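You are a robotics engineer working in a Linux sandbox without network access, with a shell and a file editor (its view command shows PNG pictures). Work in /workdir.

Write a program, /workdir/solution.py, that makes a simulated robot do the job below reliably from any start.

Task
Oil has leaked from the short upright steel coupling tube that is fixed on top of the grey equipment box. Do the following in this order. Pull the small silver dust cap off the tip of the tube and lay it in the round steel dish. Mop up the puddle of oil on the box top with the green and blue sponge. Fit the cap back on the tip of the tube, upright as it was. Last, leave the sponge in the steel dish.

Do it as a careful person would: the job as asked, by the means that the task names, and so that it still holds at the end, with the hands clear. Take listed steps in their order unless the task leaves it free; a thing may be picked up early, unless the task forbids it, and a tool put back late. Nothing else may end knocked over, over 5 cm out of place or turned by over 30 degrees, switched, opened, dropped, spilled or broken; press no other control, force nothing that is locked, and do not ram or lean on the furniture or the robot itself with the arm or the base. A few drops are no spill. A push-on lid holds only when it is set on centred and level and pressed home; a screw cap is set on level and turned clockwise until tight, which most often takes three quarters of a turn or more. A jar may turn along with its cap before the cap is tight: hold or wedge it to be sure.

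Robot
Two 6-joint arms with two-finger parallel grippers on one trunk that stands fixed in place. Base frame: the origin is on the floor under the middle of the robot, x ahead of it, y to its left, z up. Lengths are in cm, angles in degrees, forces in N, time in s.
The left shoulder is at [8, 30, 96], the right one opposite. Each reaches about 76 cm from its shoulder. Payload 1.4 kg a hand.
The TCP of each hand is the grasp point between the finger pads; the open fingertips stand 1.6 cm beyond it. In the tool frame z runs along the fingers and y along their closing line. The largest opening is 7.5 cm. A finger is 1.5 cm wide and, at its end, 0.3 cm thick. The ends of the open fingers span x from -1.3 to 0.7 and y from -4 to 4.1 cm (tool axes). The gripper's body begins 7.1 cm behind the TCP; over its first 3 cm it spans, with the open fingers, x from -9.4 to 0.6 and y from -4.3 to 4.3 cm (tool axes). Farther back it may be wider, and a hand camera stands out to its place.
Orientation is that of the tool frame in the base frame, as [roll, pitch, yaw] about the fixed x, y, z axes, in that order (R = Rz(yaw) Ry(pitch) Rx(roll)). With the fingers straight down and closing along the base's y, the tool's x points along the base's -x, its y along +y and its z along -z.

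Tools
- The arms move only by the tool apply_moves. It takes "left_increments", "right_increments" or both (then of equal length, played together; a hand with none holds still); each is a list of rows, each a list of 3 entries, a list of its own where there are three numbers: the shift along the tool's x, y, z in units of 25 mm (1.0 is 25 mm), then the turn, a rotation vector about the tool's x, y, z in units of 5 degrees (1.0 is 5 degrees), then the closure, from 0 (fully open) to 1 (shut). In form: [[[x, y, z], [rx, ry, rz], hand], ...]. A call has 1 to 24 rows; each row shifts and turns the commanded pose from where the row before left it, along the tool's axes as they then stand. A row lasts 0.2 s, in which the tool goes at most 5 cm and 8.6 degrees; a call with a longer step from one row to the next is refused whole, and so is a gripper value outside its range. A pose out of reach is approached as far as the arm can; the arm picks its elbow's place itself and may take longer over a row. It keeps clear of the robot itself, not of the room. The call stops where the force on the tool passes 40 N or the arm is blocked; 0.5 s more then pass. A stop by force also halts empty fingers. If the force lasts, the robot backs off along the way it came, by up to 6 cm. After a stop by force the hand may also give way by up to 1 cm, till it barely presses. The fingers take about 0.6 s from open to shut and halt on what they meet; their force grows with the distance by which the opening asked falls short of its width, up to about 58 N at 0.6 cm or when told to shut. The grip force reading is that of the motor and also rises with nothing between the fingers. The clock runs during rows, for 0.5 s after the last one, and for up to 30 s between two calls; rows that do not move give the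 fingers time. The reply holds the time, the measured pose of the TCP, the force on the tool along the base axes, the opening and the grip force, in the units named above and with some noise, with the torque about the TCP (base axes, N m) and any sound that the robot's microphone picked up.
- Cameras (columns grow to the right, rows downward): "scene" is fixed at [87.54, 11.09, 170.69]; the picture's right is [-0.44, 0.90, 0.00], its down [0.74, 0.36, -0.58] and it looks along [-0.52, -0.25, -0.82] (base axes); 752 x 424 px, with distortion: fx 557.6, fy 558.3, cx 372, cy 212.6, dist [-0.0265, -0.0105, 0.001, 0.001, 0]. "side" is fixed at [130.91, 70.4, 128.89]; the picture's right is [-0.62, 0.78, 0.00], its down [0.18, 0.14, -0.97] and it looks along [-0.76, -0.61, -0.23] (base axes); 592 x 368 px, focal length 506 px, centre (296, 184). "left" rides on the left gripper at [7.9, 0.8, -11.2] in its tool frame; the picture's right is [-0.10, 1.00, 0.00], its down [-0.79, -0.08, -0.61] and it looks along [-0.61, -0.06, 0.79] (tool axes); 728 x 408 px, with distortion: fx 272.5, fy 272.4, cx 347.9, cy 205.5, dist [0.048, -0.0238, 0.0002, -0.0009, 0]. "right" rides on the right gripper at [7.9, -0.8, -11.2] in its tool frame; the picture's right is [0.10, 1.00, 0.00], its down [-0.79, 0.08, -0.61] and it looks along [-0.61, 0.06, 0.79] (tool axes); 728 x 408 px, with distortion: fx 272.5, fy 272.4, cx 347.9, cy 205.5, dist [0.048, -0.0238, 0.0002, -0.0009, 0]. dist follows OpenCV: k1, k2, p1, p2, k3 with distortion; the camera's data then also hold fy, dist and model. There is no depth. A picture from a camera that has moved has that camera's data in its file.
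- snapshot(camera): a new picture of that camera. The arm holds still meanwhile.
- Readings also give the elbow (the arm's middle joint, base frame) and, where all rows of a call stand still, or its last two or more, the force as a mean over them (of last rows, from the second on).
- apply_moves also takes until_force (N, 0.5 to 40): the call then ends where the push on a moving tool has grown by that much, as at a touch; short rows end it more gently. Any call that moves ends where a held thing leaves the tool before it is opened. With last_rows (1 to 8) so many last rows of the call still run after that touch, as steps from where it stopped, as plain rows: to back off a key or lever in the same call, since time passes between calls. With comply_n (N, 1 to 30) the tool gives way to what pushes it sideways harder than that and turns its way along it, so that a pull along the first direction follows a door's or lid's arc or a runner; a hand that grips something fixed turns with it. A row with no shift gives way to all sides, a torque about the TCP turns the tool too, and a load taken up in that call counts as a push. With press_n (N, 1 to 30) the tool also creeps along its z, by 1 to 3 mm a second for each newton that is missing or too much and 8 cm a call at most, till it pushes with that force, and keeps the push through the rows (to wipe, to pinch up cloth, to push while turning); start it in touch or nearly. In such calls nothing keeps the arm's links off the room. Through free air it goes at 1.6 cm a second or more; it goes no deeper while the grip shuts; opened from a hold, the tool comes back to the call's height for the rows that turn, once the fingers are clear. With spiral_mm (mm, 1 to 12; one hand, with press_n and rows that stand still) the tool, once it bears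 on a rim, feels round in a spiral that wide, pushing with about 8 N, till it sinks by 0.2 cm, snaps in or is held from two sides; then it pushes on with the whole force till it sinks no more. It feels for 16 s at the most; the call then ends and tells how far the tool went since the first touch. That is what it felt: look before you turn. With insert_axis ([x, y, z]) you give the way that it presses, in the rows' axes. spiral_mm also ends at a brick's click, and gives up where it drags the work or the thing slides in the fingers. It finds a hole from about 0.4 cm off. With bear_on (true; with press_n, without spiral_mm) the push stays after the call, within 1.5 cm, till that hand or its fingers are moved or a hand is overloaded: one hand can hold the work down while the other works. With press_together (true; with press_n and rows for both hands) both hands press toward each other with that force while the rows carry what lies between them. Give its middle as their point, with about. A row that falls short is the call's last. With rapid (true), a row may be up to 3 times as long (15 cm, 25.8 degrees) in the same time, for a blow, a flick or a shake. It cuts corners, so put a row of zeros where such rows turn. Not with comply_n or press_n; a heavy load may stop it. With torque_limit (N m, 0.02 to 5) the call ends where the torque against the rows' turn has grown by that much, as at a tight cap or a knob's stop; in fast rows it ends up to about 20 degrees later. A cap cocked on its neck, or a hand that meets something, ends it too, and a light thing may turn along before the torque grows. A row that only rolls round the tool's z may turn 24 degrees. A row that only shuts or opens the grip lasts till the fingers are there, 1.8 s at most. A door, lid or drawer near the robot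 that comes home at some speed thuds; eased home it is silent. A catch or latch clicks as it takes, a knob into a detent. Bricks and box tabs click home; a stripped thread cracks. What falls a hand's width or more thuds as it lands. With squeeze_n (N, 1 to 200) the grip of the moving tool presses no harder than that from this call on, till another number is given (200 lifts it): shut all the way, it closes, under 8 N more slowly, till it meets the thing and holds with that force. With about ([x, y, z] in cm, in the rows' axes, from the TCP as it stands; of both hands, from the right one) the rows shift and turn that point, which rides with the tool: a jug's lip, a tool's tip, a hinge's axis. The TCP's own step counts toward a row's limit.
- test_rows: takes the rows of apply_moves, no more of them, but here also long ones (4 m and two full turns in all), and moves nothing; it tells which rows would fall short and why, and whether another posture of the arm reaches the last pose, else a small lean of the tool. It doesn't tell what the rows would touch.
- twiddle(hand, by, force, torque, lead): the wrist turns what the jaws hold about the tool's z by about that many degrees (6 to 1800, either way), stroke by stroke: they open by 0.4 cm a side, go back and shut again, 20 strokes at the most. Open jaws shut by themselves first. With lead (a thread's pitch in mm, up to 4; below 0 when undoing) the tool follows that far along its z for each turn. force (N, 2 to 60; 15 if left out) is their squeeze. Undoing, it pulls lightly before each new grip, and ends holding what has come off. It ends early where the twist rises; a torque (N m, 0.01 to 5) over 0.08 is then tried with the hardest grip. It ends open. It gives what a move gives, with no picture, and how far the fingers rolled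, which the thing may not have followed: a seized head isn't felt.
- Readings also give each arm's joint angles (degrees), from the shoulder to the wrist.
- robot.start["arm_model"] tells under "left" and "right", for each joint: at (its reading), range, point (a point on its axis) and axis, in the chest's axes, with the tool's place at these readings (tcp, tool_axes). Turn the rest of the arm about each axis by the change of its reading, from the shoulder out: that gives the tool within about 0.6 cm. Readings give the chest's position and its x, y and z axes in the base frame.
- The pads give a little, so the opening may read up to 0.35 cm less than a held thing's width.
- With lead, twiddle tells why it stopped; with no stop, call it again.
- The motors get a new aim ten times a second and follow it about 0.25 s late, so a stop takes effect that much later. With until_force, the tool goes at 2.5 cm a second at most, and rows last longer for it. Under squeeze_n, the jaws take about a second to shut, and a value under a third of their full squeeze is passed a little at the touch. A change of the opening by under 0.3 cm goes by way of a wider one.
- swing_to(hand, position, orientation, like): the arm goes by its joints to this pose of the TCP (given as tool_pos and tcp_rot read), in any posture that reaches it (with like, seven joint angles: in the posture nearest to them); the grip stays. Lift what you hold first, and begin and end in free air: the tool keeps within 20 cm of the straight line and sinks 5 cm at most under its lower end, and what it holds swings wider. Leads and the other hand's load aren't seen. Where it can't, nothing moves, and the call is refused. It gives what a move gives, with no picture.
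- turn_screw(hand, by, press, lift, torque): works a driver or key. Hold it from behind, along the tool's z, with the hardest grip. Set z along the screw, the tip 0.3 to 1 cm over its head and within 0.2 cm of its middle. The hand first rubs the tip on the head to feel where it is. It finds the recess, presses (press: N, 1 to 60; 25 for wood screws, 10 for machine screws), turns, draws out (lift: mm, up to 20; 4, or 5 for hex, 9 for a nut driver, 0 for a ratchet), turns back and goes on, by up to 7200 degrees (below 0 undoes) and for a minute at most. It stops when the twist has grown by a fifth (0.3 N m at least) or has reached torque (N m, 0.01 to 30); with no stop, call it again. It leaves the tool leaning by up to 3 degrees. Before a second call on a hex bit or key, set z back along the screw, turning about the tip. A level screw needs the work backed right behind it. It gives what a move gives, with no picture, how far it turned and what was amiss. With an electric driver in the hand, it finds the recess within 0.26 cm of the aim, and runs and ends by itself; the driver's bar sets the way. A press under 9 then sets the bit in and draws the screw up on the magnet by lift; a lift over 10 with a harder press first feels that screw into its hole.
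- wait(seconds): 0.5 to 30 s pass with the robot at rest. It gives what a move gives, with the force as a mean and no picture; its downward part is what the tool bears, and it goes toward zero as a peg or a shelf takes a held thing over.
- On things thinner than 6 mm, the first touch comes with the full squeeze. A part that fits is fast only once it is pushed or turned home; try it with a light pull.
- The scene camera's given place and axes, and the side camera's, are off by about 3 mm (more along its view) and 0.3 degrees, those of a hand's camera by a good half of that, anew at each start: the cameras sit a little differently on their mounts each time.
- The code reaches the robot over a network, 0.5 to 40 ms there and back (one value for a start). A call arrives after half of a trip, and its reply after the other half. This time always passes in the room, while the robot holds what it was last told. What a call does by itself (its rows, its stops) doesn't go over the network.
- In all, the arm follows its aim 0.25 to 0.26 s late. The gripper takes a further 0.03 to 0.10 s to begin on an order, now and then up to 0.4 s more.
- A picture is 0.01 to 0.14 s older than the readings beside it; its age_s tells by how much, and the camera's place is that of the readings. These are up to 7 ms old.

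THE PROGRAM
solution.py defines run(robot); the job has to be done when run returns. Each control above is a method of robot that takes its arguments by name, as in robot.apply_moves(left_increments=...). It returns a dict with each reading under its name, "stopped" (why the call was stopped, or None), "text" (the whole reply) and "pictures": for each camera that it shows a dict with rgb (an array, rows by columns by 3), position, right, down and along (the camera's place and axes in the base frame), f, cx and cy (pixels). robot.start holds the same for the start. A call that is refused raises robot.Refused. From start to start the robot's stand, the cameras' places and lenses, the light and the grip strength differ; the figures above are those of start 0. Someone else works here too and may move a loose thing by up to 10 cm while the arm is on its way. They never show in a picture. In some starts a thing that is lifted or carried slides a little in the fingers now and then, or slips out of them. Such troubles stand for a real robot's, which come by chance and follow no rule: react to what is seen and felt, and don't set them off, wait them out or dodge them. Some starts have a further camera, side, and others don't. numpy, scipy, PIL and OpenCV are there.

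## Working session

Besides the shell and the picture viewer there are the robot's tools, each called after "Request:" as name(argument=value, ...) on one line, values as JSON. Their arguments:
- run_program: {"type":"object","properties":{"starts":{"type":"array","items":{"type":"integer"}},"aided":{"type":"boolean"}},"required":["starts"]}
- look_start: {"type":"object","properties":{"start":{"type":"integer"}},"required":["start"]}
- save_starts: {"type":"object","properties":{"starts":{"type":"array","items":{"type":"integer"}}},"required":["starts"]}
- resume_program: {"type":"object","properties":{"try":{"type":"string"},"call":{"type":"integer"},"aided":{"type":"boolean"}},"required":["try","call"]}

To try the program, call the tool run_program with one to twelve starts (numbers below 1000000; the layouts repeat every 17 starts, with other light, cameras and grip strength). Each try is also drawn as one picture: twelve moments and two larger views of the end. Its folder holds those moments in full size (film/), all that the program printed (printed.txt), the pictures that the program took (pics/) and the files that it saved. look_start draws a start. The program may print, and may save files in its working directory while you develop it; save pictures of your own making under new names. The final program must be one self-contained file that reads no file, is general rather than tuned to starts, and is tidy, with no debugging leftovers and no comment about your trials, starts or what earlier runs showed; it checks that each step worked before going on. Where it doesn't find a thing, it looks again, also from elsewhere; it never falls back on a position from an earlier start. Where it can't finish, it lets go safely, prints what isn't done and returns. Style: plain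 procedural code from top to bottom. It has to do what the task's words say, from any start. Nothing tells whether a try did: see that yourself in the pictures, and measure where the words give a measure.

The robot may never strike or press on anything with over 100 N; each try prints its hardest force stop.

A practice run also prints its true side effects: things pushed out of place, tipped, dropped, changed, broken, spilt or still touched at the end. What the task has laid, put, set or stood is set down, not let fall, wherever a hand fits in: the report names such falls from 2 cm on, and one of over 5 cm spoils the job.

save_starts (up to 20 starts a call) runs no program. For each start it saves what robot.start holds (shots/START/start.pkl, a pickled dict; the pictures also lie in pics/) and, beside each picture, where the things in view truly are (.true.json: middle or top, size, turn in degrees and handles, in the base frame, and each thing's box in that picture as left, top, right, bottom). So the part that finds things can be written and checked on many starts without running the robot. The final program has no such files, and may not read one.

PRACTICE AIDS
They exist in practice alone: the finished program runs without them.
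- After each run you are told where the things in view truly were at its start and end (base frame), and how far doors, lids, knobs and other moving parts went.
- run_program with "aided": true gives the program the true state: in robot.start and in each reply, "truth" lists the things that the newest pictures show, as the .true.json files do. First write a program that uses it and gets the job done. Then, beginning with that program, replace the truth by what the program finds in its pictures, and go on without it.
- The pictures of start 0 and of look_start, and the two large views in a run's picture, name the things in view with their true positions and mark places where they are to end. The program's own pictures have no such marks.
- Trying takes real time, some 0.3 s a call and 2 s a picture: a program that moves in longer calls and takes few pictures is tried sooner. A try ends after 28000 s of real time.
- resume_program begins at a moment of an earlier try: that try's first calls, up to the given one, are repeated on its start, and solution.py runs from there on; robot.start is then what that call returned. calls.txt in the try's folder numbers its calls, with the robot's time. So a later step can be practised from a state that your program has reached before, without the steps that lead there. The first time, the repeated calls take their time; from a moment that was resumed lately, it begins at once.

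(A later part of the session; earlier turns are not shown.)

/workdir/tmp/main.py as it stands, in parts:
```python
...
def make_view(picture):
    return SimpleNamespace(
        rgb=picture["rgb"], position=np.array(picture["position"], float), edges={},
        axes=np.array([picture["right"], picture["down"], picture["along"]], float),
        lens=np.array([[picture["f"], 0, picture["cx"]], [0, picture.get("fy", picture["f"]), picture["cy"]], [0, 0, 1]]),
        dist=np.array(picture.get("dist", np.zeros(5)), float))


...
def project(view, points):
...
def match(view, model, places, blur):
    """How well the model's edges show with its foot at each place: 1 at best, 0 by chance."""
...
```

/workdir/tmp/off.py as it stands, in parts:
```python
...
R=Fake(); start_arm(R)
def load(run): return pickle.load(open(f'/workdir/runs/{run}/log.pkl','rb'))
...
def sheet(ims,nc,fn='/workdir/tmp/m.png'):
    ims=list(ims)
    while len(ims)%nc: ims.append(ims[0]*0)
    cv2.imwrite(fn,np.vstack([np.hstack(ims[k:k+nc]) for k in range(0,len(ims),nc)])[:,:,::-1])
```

```bash
cd /workdir && cat tmp/dev.py; echo ------; cat tmp/slips.py; echo -----; cat tmp/tries.py; echo ----; cat tmp/cut.sh; ls runs
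```

```text
# ======== practice-only logging
import pickle, sys, traceback, time
np.set_printoptions(precision=2, suppress=True, linewidth=220)
_LOG, _CALLS, _TR = [], [], []
_N = [0]
def _fmt(x):
    if isinstance(x, np.ndarray): return str(x) if x.size <= 6 else f"<{x.shape}>"
    if isinstance(x, (float, np.floating)): return f"{x:.2f}"
    if isinstance(x, (tuple, list)): return "(" + ", ".join(map(_fmt, x[:4])) + ")"
    if isinstance(x, SimpleNamespace): return "view"
    return str(x)
def _truth(r):
    return " ".join(f"{o['name'].split()[-1]}{o['centre']}/{o.get('tilt')}" for o in r.get("truth") or [] if o["name"] in ("coupling dust cap", "sponge"))
class _Robot:
    def __init__(s, r): s.r, s.start, s.Refused, s.last = r, r.start, r.Refused, r.start
    def apply_moves(s, **k):
        r = s.r.apply_moves(**k); s.last = r; _N[0] += 1
        extra = [l[:160] for l in r["text"].split("\n") if not l.startswith(("t:", "left", "right_", "chest", "right joints"))]
        _CALLS.append(dict(n=_N[0], command=arm.command, r={a: b for a, b in r.items() if a != "pictures"}))
        _TR.append(f"      #{_N[0]} t{r['t']} {r['right_tool_pos']} {r['right_tcp_rot']} gap {r['right_finger_gap']}/{r['right_finger_force']} {extra or ''} {_truth(r)}")
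        return r
    def wait(s, **k):
        _N[0] += 1; r = s.r.wait(**k); s.last = r; return r
    def snapshot(s, camera):
        r = s.r.snapshot(camera=camera); _N[0] += 1
        f = sys._getframe(1); tag = []
        while f:
            if f.f_code.co_name not in ("look", "look_at", "_w", "<listcomp>", "look_around", "_run", "run", "persist") and f.f_code.co_filename == sys._getframe().f_code.co_filename: tag.append(f.f_code.co_name)
            f = f.f_back
        _LOG.append(dict(tag="<".join(tag), cam=camera, pic=r["pictures"][camera], truth=r.get("truth"), r={a: b for a, b in s.last.items() if a != "pictures"}, shift=arm.camera_shift, world=dict(vars(world), held=getattr(arm, "held", None)), n=_N[0]))
        _TR.append(f"    shot {len(_LOG) - 1} {camera} {_LOG[-1]['tag']}")
        return r
_MODELS = {id(v): k for k, v in list(globals().items()) if isinstance(v, np.ndarray) and v.ndim == 2}
_D = [0]
def _wrap(name, quiet=False, head=False):
    fn = globals()[name]
    def _w(*a, **k):
        if head: _TR.append(f"== {name}")
        _D[0] += quiet
        try: out = fn(*a, **k)
        finally: _D[0] -= quiet
        if name == "move": _TR.append(f"    move {a[0]} {k or ''} err {arm.tcp - a[0]}")
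        elif name == "nudge": _TR.append(f"    nudge {a[0]}")
        elif name == "calibrate_camera": _TR.append(f"    camera_shift {arm.camera_shift}")
        elif not head and not _D[0]: _TR.append(f"    {name} {[_MODELS[id(x)] for x in a if id(x) in _MODELS]} -> {_fmt(out)}")
        return out
    globals()[name] = _w
for _n in ("refine", "see_sponge", "see_oil", "move", "nudge", "calibrate_camera", "grasp", "see_loose_cap", "shows_mouth", "best_approach"):
    if _n in globals(): _wrap(_n)
for _n in ("search", "track"): _wrap(_n, True)
for _n in ("survey", "pull_cap_off", "lay_cap_in_dish", "mop_oil_up", "pick_cap_from_dish", "fetch_cap", "turn_cap_over", "grip_loose_cap", "find_loose_cap", "fit_cap_back", "set_cap_on_tube", "leave_sponge_in_dish", "pick_sponge_up", "wipe", "rest_sponge", "find_dish", "find_oil", "find_cap_in_dish", "find_tube", "press_cap_home", "stand_cap_up", "let_go", "set_down_in_dish", "grip_cap_on_tube"):
    if _n in globals(): _wrap(_n, head=True)
_run = run
def run(robot):
    t0 = time.process_time()
    try: _run(_Robot(robot))
    except Exception: print(traceback.format_exc()[-900:])
    pickle.dump(_LOG, open("log.pkl", "wb")); pickle.dump(_CALLS, open("calls.pkl", "wb"))
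    open("trace.txt", "w").write("\n".join(_TR) + "\n")
    print("calls", _N[0], "t", _CALLS[-1]["r"]["t"], "cpu", round(time.process_time() - t0), "sounds", [(c["n"], l[7:40]) for c in _CALLS for l in c["r"]["text"].split("\n") if l.startswith("heard")], "stops", [(c["n"], c["r"]["stopped"][:50]) for c in _CALLS if c["r"]["stopped"]])
------

_plain = _Robot.apply_moves
_PLAN = {}
_CAP_AT = ["pull_cap_off", "set_down_in_dish", "set_down_in_dish", "grip_loose_cap", "set_cap_on_tube", "set_cap_on_tube"]
_SPONGE_AT = ["wipe", "rest_sponge", "set_down_in_dish", "set_down_in_dish", "leave_sponge_in_dish"]
def _induce(s, **k):
    if not _PLAN:
        g = np.random.default_rng(int(s.start["pictures"]["scene"]["rgb"].sum()) + _SEED)
        _PLAN.update(cap=(g.choice(_CAP_AT), g.uniform(.3, 1), g.choice([0, 1, 1, -1])) if _DO[0] else None, sponge=(g.choice(_SPONGE_AT), g.uniform(.3, 1), 0) if _DO[1] else None)
        print("plan", {a: b and (str(b[0]), round(b[1], 2), int(b[2])) for a, b in _PLAN.items()})
    rows = k.get("right_increments")
    if rows and arm.holding:
        kind = "cap" if arm.holding < 3 else "sponge"
        f, names = sys._getframe(1), []
        while f: names.append(f.f_code.co_name); f = f.f_back
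        if _PLAN[kind] and _PLAN[kind][0] in names and norm(np.sum([r[0] for r in rows], 0)) * 2.5 > 2:
            _, share, flick = _PLAN[kind]; _PLAN[kind] = None
            n = min(max(int(len(rows) * share) - 1, 1), 16)
            rows = rows[:n] + ([[[0, 0, 0], [0.3, -1.6 * flick, 0], 1]] * 3 if flick > 0 else []) + [[r[0], r[1], 0] for r in (rows[n:] + [[[0] * 3] * 2] * 2)[:2]]
            _plain(s, right_increments=rows); _plain(s, right_increments=[[[0, 0, 0], [0, 0, 0], 0]] * 3)
            r = dict(_plain(s, right_increments=[[[0, 0, 0], [0, 0, 0], 1 if kind == "cap" else 0.3]] * 3)); r["stopped"] = "induced"; r["right_finger_gap"] = 0.0
            t = s.snapshot("scene"); print("dropped", kind, "at", r["right_tool_pos"], "->", _truth(t))
            return r
    return _plain(s, **k)
_Robot.apply_moves = _induce
-----
import sys,re,pickle,numpy as np
np.set_printoptions(precision=1,suppress=True)
for run in sys.argv[1:]:
    t=open(run+'/trace.txt').read()
    home=np.array(eval(re.search(r'cap(\[.*?\])',t).group(1))) if 'cap[' in t else None
    out=[]
    for sec in re.split(r'^== ',t,flags=re.M):
        if not sec.startswith('set_cap_on_tube'): continue
        lines=sec.split('\n')+['','']; calls=[]
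        for i,l in enumerate(lines):
            m=re.match(r' +#(\d+) t[\d.]+ (\[.*?\]) (\[.*?\])(?:.*cap(\[.*?\])/(\d+))?',l)
            if m: calls.append((np.array(eval(m[2])),np.array(eval(m[4]))-home if m[4] else None,m[5]))
            if l.startswith('    nudge') and 'COLLAR' in lines[i+2]:
                a,b=calls[-2:]; out.append(f'{a[1]}>{b[1]}/{b[2]}' if a[1] is not None else f'dz{(b[0]-a[0])[2]:.1f}')
    push=re.search(r"snap.*\n.*'push': (\d+)",t); pop=re.search(r"pop.*\n.*'push': (-\d+)",t)
    cnt=lambda n:t.count('== '+n+'\n')
    lo={}
    for m,sc in re.findall(r"(?:search|refine|track) \['(\w+)'\] -> \(\[.*?\], ([\d.-]+)\)",t): lo.setdefault(m,[]).append(float(sc))
    C=pickle.load(open(run+'/calls.pkl','rb')); prev={}; mv=[]
    for c in C:
        r=c['r']
        for o in r.get('truth') or []:
            if o['name'] in('coupling dust cap','sponge','steel parts dish'):
                x=np.array(o['centre']); held=r['right_finger_force']>2 and r['right_finger_gap']>1 and np.linalg.norm(x-r['right_tool_pos'])<3.5
                if o['name'] in prev and not held and np.linalg.norm(x-prev[o['name']])>.6: mv.append(f"#{c['n']}{o['name'][-4:]}{prev[o['name']]}>{x}/{o.get('tilt')}")
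                prev[o['name']]=x
    print(run[5:],' ; '.join(out),'snap@',push and push[1],'pop@',pop and pop[1],'findcap',cnt('find_cap_in_dish'),'loose',cnt('find_loose_cap'),'turns',cnt('turn_cap_over'),'wipes',cnt('wipe'),'oil',[a or 0 for a in re.findall(r'see_oil \[\] -> (?:<\((\d+)|\[)',t)][1:],
      'min',' '.join(f'{k[:4]}{min(v):.2f}' for k,v in lo.items() if k in('CAP','DISH','COLLAR','HELD_CAP')),*mv)
----
#!/bin/bash
# run first last
awk -v a=$2 -v b=$3 '/^      #/{n=substr($1,2)+0} n>=a&&n<=b' runs/$1/trace.txt | grep -v "^    move\|^    nudge\|^    shot" | sed "s/ ${4:-sponge}\[[^/]*\/[A-Za-z0-9]*//; s/^ *//; s/the commanded pose is now the measured one//" | cut -c1-170
002_start0
003_start0
004_start0
005_start9
006_start1
006_start10
006_start13
006_start16
006_start5
006_start6
007_start0
008_start0
009_start0
010_start1
010_start2
010_start3
010_start4
010_start5
010_start6
011_start10
011_start11
011_start12
011_start13
011_start14
011_start15
011_start16
011_start7
011_start8
011_start9
012_start11
012_start16
012_start17
012_start18
012_start19
012_start9
013_start20
013_start21
013_start22
013_start23
013_start24
013_start25
013_start26
013_start27
013_start28
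013_start29
013_start30
013_start31
014_start32
014_start33
014_start34
014_start35
014_start36
014_start37
014_start38
014_start39
014_start40
014_start41
014_start42
014_start43
015_start0
015_start2
016_start1
016_start5
016_start6
016_start8
017_start0
017_start1
017_start2
017_start3
017_start4
017_start5
017_start6
017_start7
```

```bash
cd /workdir && cat runs/017_start1/printed.txt; grep -n "^==\|best_approach\|grasp" runs/017_start1/trace.txt | head -60; ls runs/017_start1
```

```text
plan {'cap': ('set_down_in_dish', 0.73, 0), 'sponge': ('wipe', 0.75, 0)}
dropped cap at [45.31, -2.56, 94.17] -> cap[49.0, -2.8, 87.4]/180 sponge[42.4, -10.0, 88.2]/None
Something slipped out of the fingers.
Something slipped out of the fingers.
Stopped, as the cap was not found. Not done: lay the cap in the dish, mop up the oil, fit the cap back on, leave the sponge in the dish.
calls 348 t 657.1 cpu 58 sounds [(21, 'pop')] stops [(67, 'stopped in row 4 (right hand): the arm was blocked')]
3:== survey
21:== lay_cap_in_dish
22:== find_tube
29:== pull_cap_off
30:== grip_cap_on_tube
45:    grasp [] -> True
57:== set_down_in_dish
66:== find_tube
73:== lay_cap_in_dish
74:== find_tube
81:== fetch_cap
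83:== find_loose_cap
110:    best_approach [] -> 1.26
113:== grip_loose_cap
157:    grasp [] -> False
161:== find_loose_cap
195:    best_approach [] -> 0.60
200:== grip_loose_cap
228:    grasp [] -> False
232:== find_loose_cap
337:    best_approach [] -> 0.95
342:== grip_loose_cap
374:    grasp [] -> False
378:== find_loose_cap
457:    best_approach [] -> 0.96
462:== grip_loose_cap
506:    grasp [] -> True
514:== find_tube
521:== lay_cap_in_dish
522:== find_tube
529:== fetch_cap
531:== find_loose_cap
656:== let_go
calls.pkl
calls.txt
film
film.png
log.pkl
pics
printed.txt
solution.py
trace.txt
```

```bash
cd /workdir && cat runs/017_start6/printed.txt; grep -n "^==\|best_approach\|grasp" runs/017_start6/trace.txt | head -60; cat tmp/off.py; cat tmp/mont.py
```

```text
plan {'cap': ('set_down_in_dish', 0.64, 1), 'sponge': ('set_down_in_dish', 0.44, 0)}
dropped cap at [51.99, -5.69, 93.91] -> cap[58.4, -8.0, 87.4]/180 sponge[47.4, -10.0, 88.2]/None
Something slipped out of the fingers.
dropped sponge at [47.95, -2.34, 94.7] -> cap[60.0, -26.5, 90.9]/0 sponge[48.7, -5.6, 88.2]/None
Something slipped out of the fingers.
Stopped, as the sponge was not gripped. Not done: leave the sponge in the dish.
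calls 328 t 592.3 cpu 18 sounds [(23, 'pop'), (234, 'snap')] stops []
3:== survey
21:== lay_cap_in_dish
22:== find_tube
29:== pull_cap_off
30:== grip_cap_on_tube
47:    grasp [] -> True
61:== set_down_in_dish
70:== find_tube
78:== lay_cap_in_dish
79:== find_tube
86:== fetch_cap
88:== find_loose_cap
115:    best_approach [] -> 0.39
118:== grip_loose_cap
138:    grasp [] -> True
141:== turn_cap_over
167:== find_loose_cap
192:    best_approach [] -> -1.18
196:== grip_loose_cap
208:    grasp [] -> True
211:== turn_cap_over
237:== find_loose_cap
266:    best_approach [] -> 0.17
269:== grip_loose_cap
281:    grasp [] -> True
284:== set_down_in_dish
302:== mop_oil_up
303:== find_oil
317:== pick_sponge_up
340:    grasp [] -> True
341:== wipe
369:== rest_sponge
384:== find_oil
397:== fit_cap_back
398:== pick_cap_from_dish
400:== find_cap_in_dish
401:== find_dish
412:== grip_loose_cap
426:    grasp [] -> True
429:== set_cap_on_tube
452:== press_cap_home
467:== find_tube
476:== leave_sponge_in_dish
477:== pick_sponge_up
498:    grasp [] -> True
501:== set_down_in_dish
510:== find_tube
517:== leave_sponge_in_dish
518:== pick_sponge_up
635:== let_go
import sys,pickle,time,os
sys.path.insert(0,'/workdir/tmp')
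import main as m
from main import *
np.set_printoptions(precision=2,suppress=True,linewidth=220)
class Fake:
    def __init__(s): s.start=pickle.load(open('/workdir/shots/0/start.pkl','rb'))
    def snapshot(s,camera): return {'pictures':{camera:s.pic}}
R=Fake(); start_arm(R)
def load(run): return pickle.load(open(f'/workdir/runs/{run}/log.pkl','rb'))
def view(e,shift=None):
    if e['cam']!='right': return make_view(e['pic'])
    take_readings(e['r']); R.pic=e['pic']
    if shift is not None: arm.camera_shift=np.array(shift,float)
    elif 'shift' in e: arm.camera_shift=e['shift']
    return look()
def tr(e,n): return np.array([o for o in e['truth'] if n in o['name'] and 'centre' in o][0]['centre'])
def pts(v,model,p):
    t=(v.position-p)*[1,1,0];t/=norm(t); return project(v,p+model[:,:3]@np.array([t,np.cross(UP,t),UP]))
def draw(v,items,z=4,half=(45,55),tag='',mid=None):
    U=[pts(v,a,p) for a,p in items]; c=(np.vstack(U).mean(0) if mid is None else np.array(mid)).round().astype(int)
    im=cv2.copyMakeBorder(v.rgb,300,300,300,300,0)[c[1]+300-half[1]:c[1]+300+half[1],c[0]+300-half[0]:c[0]+300+half[0]]
    im=cv2.resize(im,None,fx=z,fy=z,interpolation=cv2.INTER_CUBIC)
    for u,col in zip(U,[(255,0,0),(0,255,0),(255,255,0)]):
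        for q in (u-c+half+.5)*z-.5: cv2.circle(im,tuple(q.round().astype(int)),1,col,-1)
    cv2.putText(im,tag,(3,15),0,.5,(255,0,255),1); return im
def sheet(ims,nc,fn='/workdir/tmp/m.png'):
    ims=list(ims)
    while len(ims)%nc: ims.append(ims[0]*0)
    cv2.imwrite(fn,np.vstack([np.hstack(ims[k:k+nc]) for k in range(0,len(ims),nc)])[:,:,::-1])
import pickle,cv2,numpy as np,sys
L=pickle.load(open(sys.argv[1]+'/log.pkl','rb'))
ids=[int(a) for a in sys.argv[2].split(',')] if ',' in sys.argv[2] else range(*map(int,sys.argv[2].split(':')))
crop=list(map(int,sys.argv[3].split(','))) if len(sys.argv)>3 else None
ims=[]
for i in ids:
    im=L[i]['pic']['rgb']
    if crop: im=cv2.resize(im[crop[1]:crop[3],crop[0]:crop[2]],None,fx=crop[4],fy=crop[4],interpolation=cv2.INTER_CUBIC)
    else: im=cv2.resize(im,(728,408))
    im=im.copy(); cv2.putText(im,f"{i} {L[i]['tag']}",(5,20),0,.6,(255,0,0),2); ims.append(im)
nc=max(1,1600//ims[0].shape[1])
while len(ims)%nc: ims.append(ims[0]*0)
cv2.imwrite('/workdir/tmp/m.png',np.vstack([np.hstack(ims[k:k+nc]) for k in range(0,len(ims),nc)])[:,:,::-1])
```

```bash
cd /workdir && sed -n 100,232p runs/017_start1/trace.txt | sed "s/ sponge\[[^/]*\/[A-Za-z0-9]*//; s/^ *//" | cut -c1-170; cat shots/0/pics/*right*.true.json 2>/dev/null | head -c 2500
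```

```text
move [49.38 -2.95 95.54]  err [-0.23  0.15 -0.34]
shot 15 right find_loose_cap<fetch_cap<lay_cap_in_dish
#49 t86.1 [48.87, -2.55, 95.18] [-179.4, 29.4, -146.8] gap 4.57/0.0  cap[49.0, -2.8, 87.4]/180
move [49.   -2.68 95.54]  err [-0.13  0.13 -0.36]
shot 16 right find_loose_cap<fetch_cap<lay_cap_in_dish
see_loose_cap [] -> ([49.45 -2.66 86.54], None, 0.35)
refine ['CAP'] -> ([49.66 -3.   86.54], 0.25)
refine ['CAP'] -> ([49.44 -2.38 86.54], 0.49)
refine ['CAP'] -> ([49.51 -2.36 86.54], 0.39)
shows_mouth [] -> True
best_approach [] -> 1.26
#51 t91.5 [49.07, -3.0, 94.79] [-179.0, 29.4, -107.1] gap 4.57/0.0  cap[49.0, -2.8, 87.4]/180
move [49.27 -3.23 95.18]  err [-0.2   0.23 -0.39]
== grip_loose_cap
#52 t93.8 [49.29, -3.04, 92.13] [-178.6, 30.1, -107.1] gap 4.57/0.1  cap[49.0, -2.8, 87.4]/180
move [49.27 -3.23 91.59]  err [0.02 0.19 0.54]
#53 t94.9 [49.33, -3.25, 91.4] [-178.6, 30.1, -107.3] gap 4.57/0.1  cap[49.0, -2.8, 87.4]/180
nudge [-0.02 -0.15 -0.43]
shot 17 right grip_loose_cap<fetch_cap<lay_cap_in_dish
search ['CAP'] -> ([49.37 -2.1  86.54], 0.34)
#55 t97.2 [49.78, -3.16, 89.92] [-177.4, 29.9, -107.4] gap 4.54/0.0  cap[49.0, -2.8, 87.4]/180
move [49.19 -2.67 88.59]  err [ 0.59 -0.49  1.33]
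#56 t98.7 [50.28, -2.9, 89.46] [-175.5, 31.0, -106.2] gap 4.52/0.1  cap[49.3, -2.8, 87.4]/180
nudge [-0.47  0.39 -1.06]
#57 t100.0 [50.25, -2.86, 89.41] [-175.1, 31.3, -106.0] gap 4.51/0.1  cap[49.4, -2.8, 87.4]/180
nudge [-0.87  0.19 -0.7 ]
#58 t101.3 [50.22, -2.79, 89.43] [-174.2, 31.4, -105.5] gap 4.51/0.2  cap[49.4, -2.9, 87.4]/180
nudge [-0.85  0.15 -0.66]
#59 t102.6 [50.19, -2.75, 89.42] [-173.7, 31.2, -105.1] gap 4.51/0.1  cap[49.4, -2.9, 87.4]/180
nudge [-0.82  0.1  -0.67]
#60 t104.0 [50.16, -2.73, 89.41] [-172.9, 31.1, -104.6] gap 4.49/0.0  cap[49.4, -2.9, 87.4]/180
nudge [-0.8   0.07 -0.66]
#61 t105.3 [50.08, -2.7, 89.41] [-172.4, 31.0, -104.3] gap 4.49/0.0  cap[49.4, -2.9, 87.4]/180
nudge [-0.78  0.05 -0.66]
#62 t106.6 [50.0, -2.69, 89.39] [-171.5, 30.9, -103.9] gap 4.47/0.1  cap[49.5, -2.9, 87.4]/180
nudge [-0.71  0.03 -0.66]
#63 t107.9 [49.97, -2.67, 89.37] [-171.0, 30.9, -103.6] gap 4.46/0.1  cap[49.5, -2.9, 87.4]/180
nudge [-0.65  0.02 -0.64]
shot 18 right grip_loose_cap<fetch_cap<lay_cap_in_dish
search ['CAP'] -> ([49.12 -2.63 86.54], 0.32)
#65 t109.3 [49.92, -2.67, 89.33] [-170.9, 31.1, -103.4] gap 4.46/0.1  cap[49.5, -2.9, 87.4]/180
nudge [-0.83 -0.43 -0.62]
#66 t110.7 [49.87, -2.67, 89.33] [-170.8, 31.1, -103.5] gap 4.46/0.0  cap[49.5, -2.9, 87.4]/180
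nudge [-0.79 -0.43 -0.59]
#67 t112.5 [50.85, -2.46, 89.91] [-167.6, 32.3, -102.4] gap 4.51/0.1 ['stops so far: 1', 'stopped in row 4 (right hand): the arm was blocked (hand on something outside); 
nudge [-0.75 -0.43 -0.59]
#68 t114.2 [50.56, -2.63, 89.84] [-168.2, 32.0, -102.5] gap 4.53/0.1 ['stops so far: 1'] cap[50.5, -3.0, 87.4]/180
nudge [-1.53 -0.59 -1.06]
#69 t115.9 [50.06, -2.97, 89.71] [-169.1, 31.2, -103.1] gap 4.49/0.1 ['stops so far: 1'] cap[50.5, -3.0, 87.4]/180
nudge [-1.3  -0.46 -1.  ]
#70 t117.4 [49.15, -3.64, 89.17] [-170.4, 29.5, -103.8] gap 4.49/0.0 ['stops so far: 1'] cap[50.5, -3.0, 87.4]/180
nudge [-0.9  -0.19 -0.9 ]
#71 t118.6 [49.12, -3.62, 89.13] [-170.1, 29.8, -103.6] gap 4.49/0.0 ['stops so far: 1'] cap[50.5, -3.0, 87.4]/180
nudge [-0.17  0.35 -0.46]
#72 t119.7 [49.14, -3.56, 89.1] [-169.5, 30.2, -103.2] gap 4.49/0.0 ['stops so far: 1'] cap[50.5, -3.0, 87.4]/180
nudge [-0.15  0.33 -0.43]
#73 t122.2 [47.76, -3.38, 88.24] [-171.4, 28.5, -102.9] gap 0.01/0.1 ['stops so far: 1'] cap[48.8, -1.2, 87.4]/180
grasp [] -> False
#74 t123.7 [48.87, -3.61, 88.64] [-168.7, 29.0, -102.3] gap 4.43/0.1 ['stops so far: 1'] cap[48.8, -1.2, 87.4]/180
#75 t127.0 [48.02, -3.89, 94.34] [-171.9, 27.5, -103.3] gap 4.49/0.0 ['stops so far: 1'] cap[48.8, -1.2, 87.4]/180
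move [48.87 -3.61 94.98]  err [-0.85 -0.28 -0.64]
== find_loose_cap
#76 t128.2 [47.22, -4.07, 95.05] [-174.1, 26.6, -103.7] gap 4.49/0.1 ['stops so far: 1'] cap[48.8, -1.2, 87.4]/180
move [48.02 -3.89 94.98]  err [-0.8  -0.18  0.07]
#77 t133.3 [51.79, -15.06, 97.72] [179.7, 25.9, -161.3] gap 4.49/0.0 ['stops so far: 1'] cap[48.8, -1.2, 87.4]/180
move [ 52.45 -14.95  98.54]  err [-0.66 -0.11 -0.82]
shot 19 right find_loose_cap<fetch_cap<lay_cap_in_dish
#79 t136.1 [45.59, -5.16, 98.19] [-179.9, 26.9, -147.7] gap 4.49/0.0 ['stops so far: 1'] cap[48.8, -1.2, 87.4]/180
move [46.06 -4.79 98.54]  err [-0.47 -0.37 -0.35]
shot 20 right find_loose_cap<fetch_cap<lay_cap_in_dish
#81 t139.1 [39.18, 5.09, 98.36] [179.1, 27.5, -133.9] gap 4.49/0.0 ['stops so far: 1'] cap[48.8, -1.2, 87.4]/180
move [39.67  5.37 98.54]  err [-0.49 -0.28 -0.18]
shot 21 right find_loose_cap<fetch_cap<lay_cap_in_dish
see_loose_cap [] -> ([48.85 -1.06 86.54], None, 0.30)
#83 t146.5 [47.31, -1.12, 94.98] [-177.8, 27.2, 171.0] gap 4.49/0.0 ['stops so far: 1'] cap[48.8, -1.2, 87.4]/180
move [48.26 -0.95 95.54]  err [-0.95 -0.17 -0.56]
#84 t147.8 [48.21, -0.95, 95.49] [-179.7, 28.6, 169.6] gap 4.49/0.1 ['stops so far: 1'] cap[48.8, -1.2, 87.4]/180
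nudge [0.76 0.14 0.45]
shot 22 right find_loose_cap<fetch_cap<lay_cap_in_dish
#86 t153.2 [48.1, -1.4, 95.18] [179.8, 28.0, -143.9] gap 4.49/0.0 ['stops so far: 1'] cap[48.8, -1.2, 87.4]/180
#87 t158.3 [47.98, -1.93, 95.0] [178.1, 28.7, -101.5] gap 4.49/0.1 ['stops so far: 1'] cap[48.8, -1.2, 87.4]/180
move [48.74 -1.65 95.54]  err [-0.76 -0.28 -0.54]
#88 t159.5 [48.61, -1.63, 95.99] [179.9, 30.1, -100.7] gap 4.49/0.0 ['stops so far: 1'] cap[48.8, -1.2, 87.4]/180
nudge [0.6  0.22 0.43]
shot 23 right find_loose_cap<fetch_cap<lay_cap_in_dish
#90 t164.8 [47.58, -1.7, 95.06] [179.7, 27.1, -145.3] gap 4.49/0.1 ['stops so far: 1'] cap[48.8, -1.2, 87.4]/180
move [48.35 -1.4  95.54]  err [-0.77 -0.3  -0.48]
#91 t166.0 [48.26, -1.42, 95.59] [179.5, 28.9, -145.7] gap 4.49/0.1 ['stops so far: 1'] cap[48.8, -1.2, 87.4]/180
nudge [0.62 0.24 0.38]
shot 24 right find_loose_cap<fetch_cap<lay_cap_in_dish
see_loose_cap [] -> ([49.11 -0.64 86.54], None, 0.30)
refine ['CAP'] -> ([48.69 -0.31 86.54], 0.13)
refine ['CAP'] -> ([49.11 -0.82 86.54], 0.45)
refine ['CAP'] -> ([49.38 -0.94 86.54], 0.37)
shows_mouth [] -> True
best_approach [] -> 0.60
#93 t167.5 [48.02, -1.28, 95.12] [179.5, 27.9, -145.6] gap 4.49/0.0 ['stops so far: 1'] cap[48.8, -1.2, 87.4]/180
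move [48.61 -0.98 95.59]  err [-0.59 -0.3  -0.47]
#94 t168.7 [48.45, -1.13, 95.76] [179.5, 28.7, -145.7] gap 4.49/0.0 ['stops so far: 1'] cap[48.8, -1.2, 87.4]/180
nudge [0.48 0.24 0.38]
== grip_loose_cap
#95 t171.2 [47.7, -1.4, 91.4] [179.8, 27.3, -145.4] gap 4.49/0.1 ['stops so far: 1'] cap[48.8, -1.2, 87.4]/180
move [48.61 -0.98 91.59]  err [-0.91 -0.42 -0.19]
#96 t172.5 [48.36, -1.02, 91.48] [179.8, 29.2, -145.5] gap 4.49/0.0 ['stops so far: 1'] cap[48.8, -1.2, 87.4]/180
nudge [0.73 0.34 0.15]
#97 t173.4 [48.47, -1.02, 91.54] [179.8, 29.4, -145.6] gap 4.49/0.1 ['stops so far: 1'] cap[48.8, -1.2, 87.4]/180
nudge [0.2  0.03 0.09]
shot 25 right grip_loose_cap<fetch_cap<lay_cap_in_dish
search ['CAP'] -> ([49.41 -0.77 86.54], 0.35)
#99 t175.7 [48.27, -0.72, 89.59] [178.7, 29.6, -145.5] gap 4.49/0.8 ['stops so far: 1'] cap[48.8, -1.2, 87.4]/180
move [48.91 -1.11 88.59]  err [-0.64  0.39  1.  ]
#100 t177.0 [48.55, -0.71, 89.42] [178.5, 30.8, -145.8] gap 4.49/1.0 ['stops so far: 1'] cap[48.8, -1.2, 87.4]/180
nudge [ 0.51 -0.31 -0.8 ]
#101 t178.1 [49.0, -0.72, 88.86] [177.9, 32.2, -146.3] gap 4.49/0.7 ['stops so far: 1'] cap[48.8, -1.2, 87.4]/180
nudge [ 0.29 -0.32 -0.66]
#102 t179.0 [49.03, -0.82, 88.65] [177.7, 32.3, -146.8] gap 4.49/0.7 ['stops so far: 1'] cap[49.1, -1.5, 87.4]/180
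nudge [-0.07 -0.31 -0.22]
#103 t179.9 [49.04, -0.85, 88.66] [177.6, 32.2, -146.8] gap 4.49/0.9 ['stops so far: 1'] cap[49.1, -1.5, 87.4]/180
nudge [-0.1  -0.23 -0.05]
#104 t180.9 [49.02, -0.91, 88.64] [177.3, 32.1, -147.0] gap 4.49/0.2 ['stops so far: 1'] cap[49.1, -1.5, 87.4]/180
nudge [-0.1  -0.21 -0.06]
#105 t181.8 [49.01, -0.94, 88.64] [177.3, 32.1, -147.2] gap 4.49/1.1 ['stops so far: 1'] cap[49.1, -1.5, 87.4]/180
nudge [-0.09 -0.16 -0.04]
shot 26 right grip_loose_cap<fetch_cap<lay_cap_in_dish
search ['CAP'] -> ([49.62 -1.23 86.54], 0.24)
#107 t182.8 [48.94, -1.07, 88.71] [177.3, 31.5, -147.2] gap 4.49/0.3 ['stops so far: 1'] cap[49.1, -1.5, 87.4]/180
nudge [-0.08 -0.14 -0.04]
#108 t185.1 [47.86, -0.74, 89.97] [174.0, 30.7, -147.0] gap 0.96/36.5 ['stops so far: 1'] cap[50.5, 0.7, 87.4]/180
grasp [] -> False
#109 t186.4 [48.68, -1.99, 89.24] [177.5, 30.0, -147.4] gap 4.44/0.9 ['stops so far: 1'] cap[50.5, 0.7, 87.4]/180
#110 t189.6 [47.86, -2.26, 94.29] [176.7, 27.1, -147.3] gap 4.49/0.1 ['stops so far: 1'] cap[50.5, 0.7, 87.4]/180
move [48.68 -1.99 94.98]  err [-0.82 -0.27 -0.69]
== find_loose_cap
{"time_s": 0.0, "things": [{"name": "coupling dust cap", "centre": [60.0, -26.5, 90.9], "size": [2.3, 2.2, 1.7], "yaw": 0.0, "tilt": 0, "foot_top_z": [90.0, 91.7]}, {"name": "parts dish", "top": [48.4, 5.0, 88.0], "size": [9.4, 9.4], "yaw": 0.0}, {"name": "sponge", "centre": [47.4, -10.0, 88.2], "corners": [[51.9, -7.0, 86.9], [42.9, -7.0, 86.9], [42.9, -13.0, 86.9], [51.9, -13.0, 89.5]], "top_z": 89.8, "box": [539, 218, 726, 336]}, {"name": "round locating nest", "centre": [43.0, 31.0, 90.7], "size": [7.7, 7.7, 8.3], "yaw": 0.0, "tilt": 0, "foot_top_z": [86.6, 94.9]}, {"name": "pendant power switch", "centre": [36.1, 10.0, 79.5], "handles": [[36.1, 10.0, 80.3]], "moves":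 "turns", "axis": [0.0, 0.0, -1.0], "pivot": [36.1, 10.0, 78.5], "now": 90.0, "shut_open": [0.0, 90.0]}, {"name": "pendant stop button", "centre": [36.1, -8.0, 80.3], "handles": [[36.1, -8.0, 80.5]], "moves": "slides", "axis": [0.0, 0.0, -1.0], "now": 0.0, "shut_open": [0.0, 0.5], "box": [626, 67, 681, 111]}, {"name": "antenna", "centre": [60.3, -31.7, 70.0], "handles": [[60.6, -31.7, 66.3]], "moves": "turns", "axis": [0.0, 1.0, 0.0], "pivot": [60.2, -31.7, 75.3], "now": 0.0, "shut_open": [0.0, 180.0], "box": [318, 205, 328, 270]}, {"name": "sealed kit pack", "centre": [59.3, 30.5, 87.9], "size": [22.9, 11.4, 2.6], "yaw": 0.0, "tilt": 0, "foot_top_z": [86.6, 89.2], "box": [723, 354, 745, 390]}, {"name": "sealed kit pack", "centre": [59.5, 30.5, 90.6], "size": [22.9, 11.4, 2.6], "yaw": 1.0, "tilt": 0, "foot_top_z": [89.2, 91.9]}, {"name": "steel parts dish", "centre": [48.4, 5.0, 88.7], "size": [15.0, 14.6, 4.2], "yaw": 0.0, "tilt": 0, "foot_top_z": [86.6, 90.8], "box": [679, 242, 754, 364]}, {"name": "cordless control pendant", "centre": [35.8, 1.0, 67.5], "size": [27.2, 4.0, 22.9], "yaw": -90.0, "tilt": 0, "foot_top_z": [56.1, 79.0], "box": [467, 24, 751, 114]}, {"name": "blue reset button", "centre": [73.8, -30.6, 68.7], "handles": [[73.8, -30.8, 68.7]], "moves": "slides", "axis": [0.0, 1.0, 0.0], "now": -0.0, "shut_open": [0.0, 0.3], "box": [329, 279, 331, 292]}]}
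```

```bash
cd /workdir && grep -n "shot" runs/017_start1/trace.txt | sed -n 10,30p; python tmp/mont.py runs/017_start1 15,16,17,18
```

```text
69:    shot 9 right find_tube
77:    shot 10 right find_tube<lay_cap_in_dish
86:    shot 11 right find_loose_cap<fetch_cap<lay_cap_in_dish
89:    shot 12 right find_loose_cap<fetch_cap<lay_cap_in_dish
92:    shot 13 right find_loose_cap<fetch_cap<lay_cap_in_dish
97:    shot 14 right find_loose_cap<fetch_cap<lay_cap_in_dish
101:    shot 15 right find_loose_cap<fetch_cap<lay_cap_in_dish
104:    shot 16 right find_loose_cap<fetch_cap<lay_cap_in_dish
118:    shot 17 right grip_loose_cap<fetch_cap<lay_cap_in_dish
138:    shot 18 right grip_loose_cap<fetch_cap<lay_cap_in_dish
166:    shot 19 right find_loose_cap<fetch_cap<lay_cap_in_dish
169:    shot 20 right find_loose_cap<fetch_cap<lay_cap_in_dish
172:    shot 21 right find_loose_cap<fetch_cap<lay_cap_in_dish
178:    shot 22 right find_loose_cap<fetch_cap<lay_cap_in_dish
184:    shot 23 right find_loose_cap<fetch_cap<lay_cap_in_dish
189:    shot 24 right find_loose_cap<fetch_cap<lay_cap_in_dish
207:    shot 25 right grip_loose_cap<fetch_cap<lay_cap_in_dish
223:    shot 26 right grip_loose_cap<fetch_cap<lay_cap_in_dish
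237:    shot 27 right find_loose_cap<fetch_cap<lay_cap_in_dish
240:    shot 28 right find_loose_cap<fetch_cap<lay_cap_in_dish
243:    shot 29 right find_loose_cap<fetch_cap<lay_cap_in_dish
```

View /workdir/tmp/m.png

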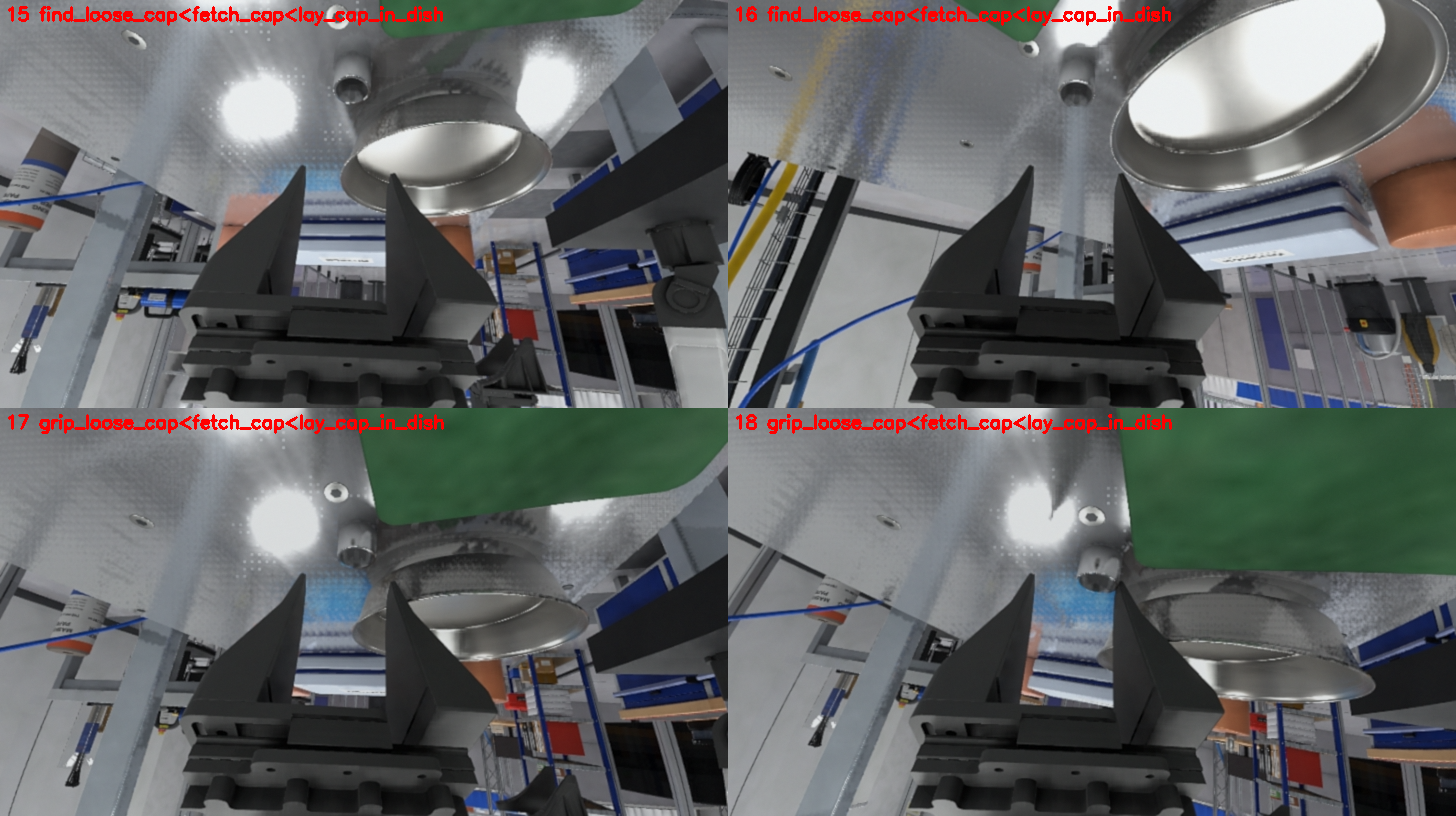

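```bash
cd /workdir && grep -h "stopped in\|left the" runs/01[2-7]*/trace.txt | cut -c1-420 | head; python - <<'E'
import pickle
for run in ('013_start21','017_start2'):
    C=pickle.load(open(f'/workdir/runs/{run}/calls.pkl','rb'))
    for c in C:
        if c['r']['stopped']: print(run,c['n'],c['r']['stopped'],c['r']['right_finger_gap'])
E
ls runs/017_start1/film | head -20; ls runs/017_start1/pics | head -5
```

```text
      #23 t33.6 [56.14, -26.57, 95.04] [177.4, 34.3, -177.3] gap 0.0/42.4 ['heard: pop', 'stopped in row 5 (right hand): the held thing left the tool; the commanded pose is now the measured one'] cap[59.0, -26.5, 87.4]/180 sponge[42.4, -10.0, 88.2]/None
      #67 t112.5 [50.85, -2.46, 89.91] [-167.6, 32.3, -102.4] gap 4.51/0.1 ['stops so far: 1', 'stopped in row 4 (right hand): the arm was blocked (hand on something outside); the commanded pose is now the measured one'] cap[50.5, -3.0, 87.4]/180 sponge[42.4, -10.0, 88.2]/None
      #240 t485.5 [43.09, 10.45, 95.35] [177.1, 33.5, -133.9] gap 0.01/42.2 ['stopped in row 11 (right hand): the held thing left the tool; the commanded pose is now the measured one'] cap[43.9, 8.7, 88.8]/0 sponge[42.0, -5.0, 88.2]/None
013_start21 23 stopped in row 5 (right hand): the held thing left the tool; the commanded pose is now the measured one 0.0
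017_start2 240 stopped in row 11 (right hand): the held thing left the tool; the commanded pose is now the measured one 0.01
00_0s.png
01_25s.png
02_62s.png
03_86s.png
04_109s.png
05_147s.png
06_207s.png
07_264s.png
08_331s.png
09_414s.png
10_571s.png
11_657s.png
000_left.json
000_left.png
000_right.json
000_right.png
000_scene.json
```

```bash
cd /workdir && python - <<'E'
import cv2,numpy as np
a=cv2.imread('start0/pics/000_side.png'); b=cv2.imread('start0/pics/000_scene.png')
print(a.shape,b.shape)
import pickle,sys
sys.path.insert(0,'tmp')
from off import *
S=R.start
ims=[]
for cam in ('side','scene'):
    v=make_view(S['pictures'][cam])
    for hand in ('right','left'):
        p=np.array(S[hand+'_tool_pos']); T=Rotation.from_euler('xyz',S[hand+'_tcp_rot'],degrees=True).as_matrix()
        c=project(v,p+[0,0,6]).round().astype(int); h=50; z=7
        im=cv2.copyMakeBorder(v.rgb,300,300,300,300,0)[c[1]+300-h:c[1]+300+h,c[0]+300-h:c[0]+300+h]
        im=cv2.resize(im,None,fx=z,fy=z,interpolation=cv2.INTER_CUBIC)
        im=(255*(im/255.)**.6).astype(np.uint8)
        for q,col in (([0,0,0],(255,0,0)),([-1.3,4,1.6],(0,255,0)),([.7,4,1.6],(0,255,0)),([-1.3,-4,1.6],(0,255,0)),([.7,-4,1.6],(0,255,0)),([-9.4,4.3,-7.1],(255,255,0)),([.6,4.3,-7.1],(255,255,0)),([-9.4,-4.3,-7.1],(255,255,0)),([.6,-4.3,-7.1],(255,255,0))):
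            u=(project(v,p+T@np.array(q))-c+h+.5)*z-.5
            cv2.circle(im,tuple(u.round().astype(int)),3,col,-1)
        ims.append(im)
sheet(ims,2)
E
```

```text
(368, 592, 3) (424, 752, 3)
```

View /workdir/tmp/m.png

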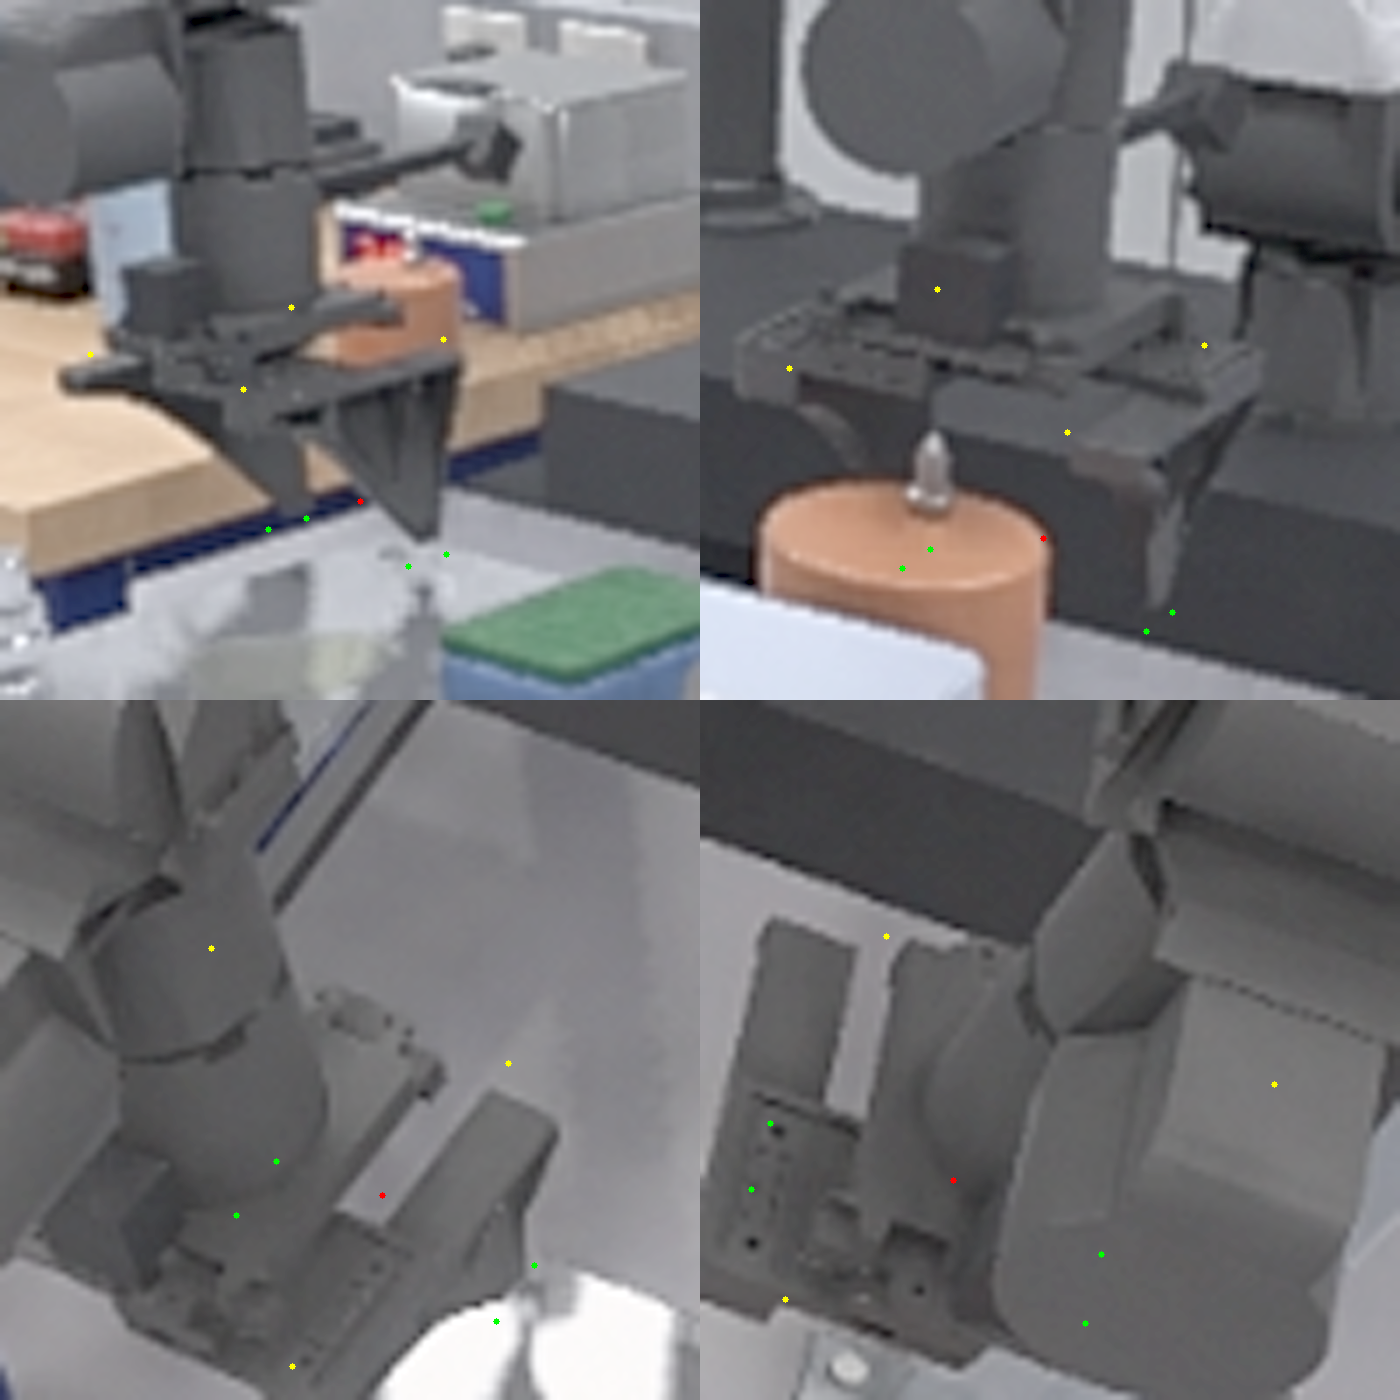

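```bash
cd /workdir && cat > tmp/prog.py <<'E'
import sys,re,glob,numpy as np
np.set_printoptions(precision=2,suppress=True)
rows=[]
for run in sorted(glob.glob('runs/01[2-7]*')):
    lines=open(run+'/trace.txt').read().split('\n'); P=[]; sec=''
    for i,l in enumerate(lines):
        if l.startswith('=='): sec=l[3:]
        m=re.match(r' +#(\d+) t[\d.]+ (\[.*?\])',l)
        if m: P.append(np.array(eval(m[2]))); n=m[1]
        m=re.match(r' +nudge \[(.*)\]',l)
        if m:
            d=np.array(m[1].split(),float); s=np.linalg.norm(d)
            rows.append((s,(P[-1]-P[-2])@d/s/s if s else 1,sec,run[5:],n,d))
for lo,hi in((.2,.3),(.3,.4),(.4,.5),(.5,.7),(.7,1),(1,9)):
    for group in ('free','other'):
        r=[x[1] for x in rows if lo<=x[0]<hi and x[3]!='017_start1' and (x[2] in('set_down_in_dish','rest_sponge','turn_cap_over','set_cap_on_tube'))==(group=='other')]
        if r: print(lo,hi,group,len(r),np.percentile(r,[0,1,5,50,95]))
for x in rows:
    if x[0]>.4 and x[1]<.3 and x[3]!='017_start1' and x[2] not in('set_down_in_dish','rest_sponge','turn_cap_over') : print(*x)
E
python tmp/prog.py | head -60
```

```text
0.2 0.3 free 190 [-0.2  -0.05  0.22  1.19  2.47]
0.2 0.3 other 50 [-0.08 -0.03  0.22  1.32  2.65]
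0.3 0.4 free 59 [-0.07  0.07  0.42  1.23  2.32]
0.3 0.4 other 26 [0.4  0.43 0.55 1.18 1.96]
0.4 0.5 free 18 [0.17 0.24 0.53 1.62 2.27]
0.4 0.5 other 19 [0.21 0.29 0.6  1.25 1.85]
0.5 0.7 free 11 [0.02 0.02 0.04 0.12 1.83]
0.5 0.7 other 144 [-0.04 -0.01  0.02  0.28  1.16]
0.7 1 free 2 [1.47 1.47 1.5  1.76 2.02]
0.7 1 other 27 [0.38 0.39 0.43 0.69 1.09]
1 9 free 84 [0.72 0.8  0.83 0.96 1.04]
1 9 other 205 [0.08 0.13 0.25 0.76 0.95]
1.83 0.21311475409836095 set_cap_on_tube 012_start11 105 [-0.   -0.   -1.83]
0.6452131430775415 0.0699015133317343 set_cap_on_tube 012_start17 96 [-0.13  0.05 -0.63]
0.4980963762164909 0.21080209592904023 set_cap_on_tube 012_start9 101 [ 0.16 -0.17 -0.44]
1.7 0.1823529411764719 set_cap_on_tube 013_start20 102 [-0.  -0.  -1.7]
1.99 0.28643216080402384 set_cap_on_tube 013_start23 106 [-0.   -0.   -1.99]
1.94 0.1288659793814433 set_cap_on_tube 013_start25 115 [-0.   -0.   -1.94]
2.0 0.12999999999999545 set_cap_on_tube 013_start25 117 [0. 0. 2.]
1.91 0.22513089005235215 set_cap_on_tube 013_start28 107 [-0.   -0.   -1.91]
1.68 0.21428571428571397 set_cap_on_tube 013_start29 123 [-0.   -0.   -1.68]
1.93 0.29533678756477066 set_cap_on_tube 013_start29 131 [-0.   -0.   -1.93]
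2.0 0.25500000000000256 set_cap_on_tube 013_start29 133 [0. 0. 2.]
1.69 0.14792899408284024 set_cap_on_tube 014_start34 124 [-0.   -0.   -1.69]
1.87 0.08021390374331094 set_cap_on_tube 014_start34 148 [-0.   -0.   -1.87]
1.89 0.23280423280423163 set_cap_on_tube 014_start34 162 [-0.   -0.   -1.89]
1.99 0.2964824120602961 set_cap_on_tube 014_start34 181 [-0.   -0.   -1.99]
1.81 0.24309392265193244 set_cap_on_tube 014_start37 112 [-0.   -0.   -1.81]
1.92 0.29166666666666047 set_cap_on_tube 014_start43 129 [-0.   -0.   -1.92]
0.5622277118748239 0.10566276494780899 set_cap_on_tube 014_start43 134 [ 0.14  0.07 -0.54]
0.5 0.0800000000000125 grip_cap_on_tube 015_start2 34 [-0.  -0.  -0.5]
0.5 0.0800000000000125 grip_cap_on_tube 015_start2 64 [-0.  -0.  -0.5]
0.5 0.060000000000002274 grip_cap_on_tube 015_start2 93 [-0.  -0.  -0.5]
0.5 0.12000000000000455 grip_cap_on_tube 015_start2 94 [-0.  -0.  -0.5]
0.5 0.21999999999999886 grip_cap_on_tube 015_start2 125 [-0.  -0.  -0.5]
0.5 0.060000000000002274 grip_cap_on_tube 015_start2 126 [-0.  -0.  -0.5]
0.5 0.01999999999998181 grip_cap_on_tube 015_start2 156 [-0.  -0.  -0.5]
0.46540305112880387 0.16851338873502186 pick_sponge_up 017_start0 217 [-0.07 -0.01 -0.46]
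```

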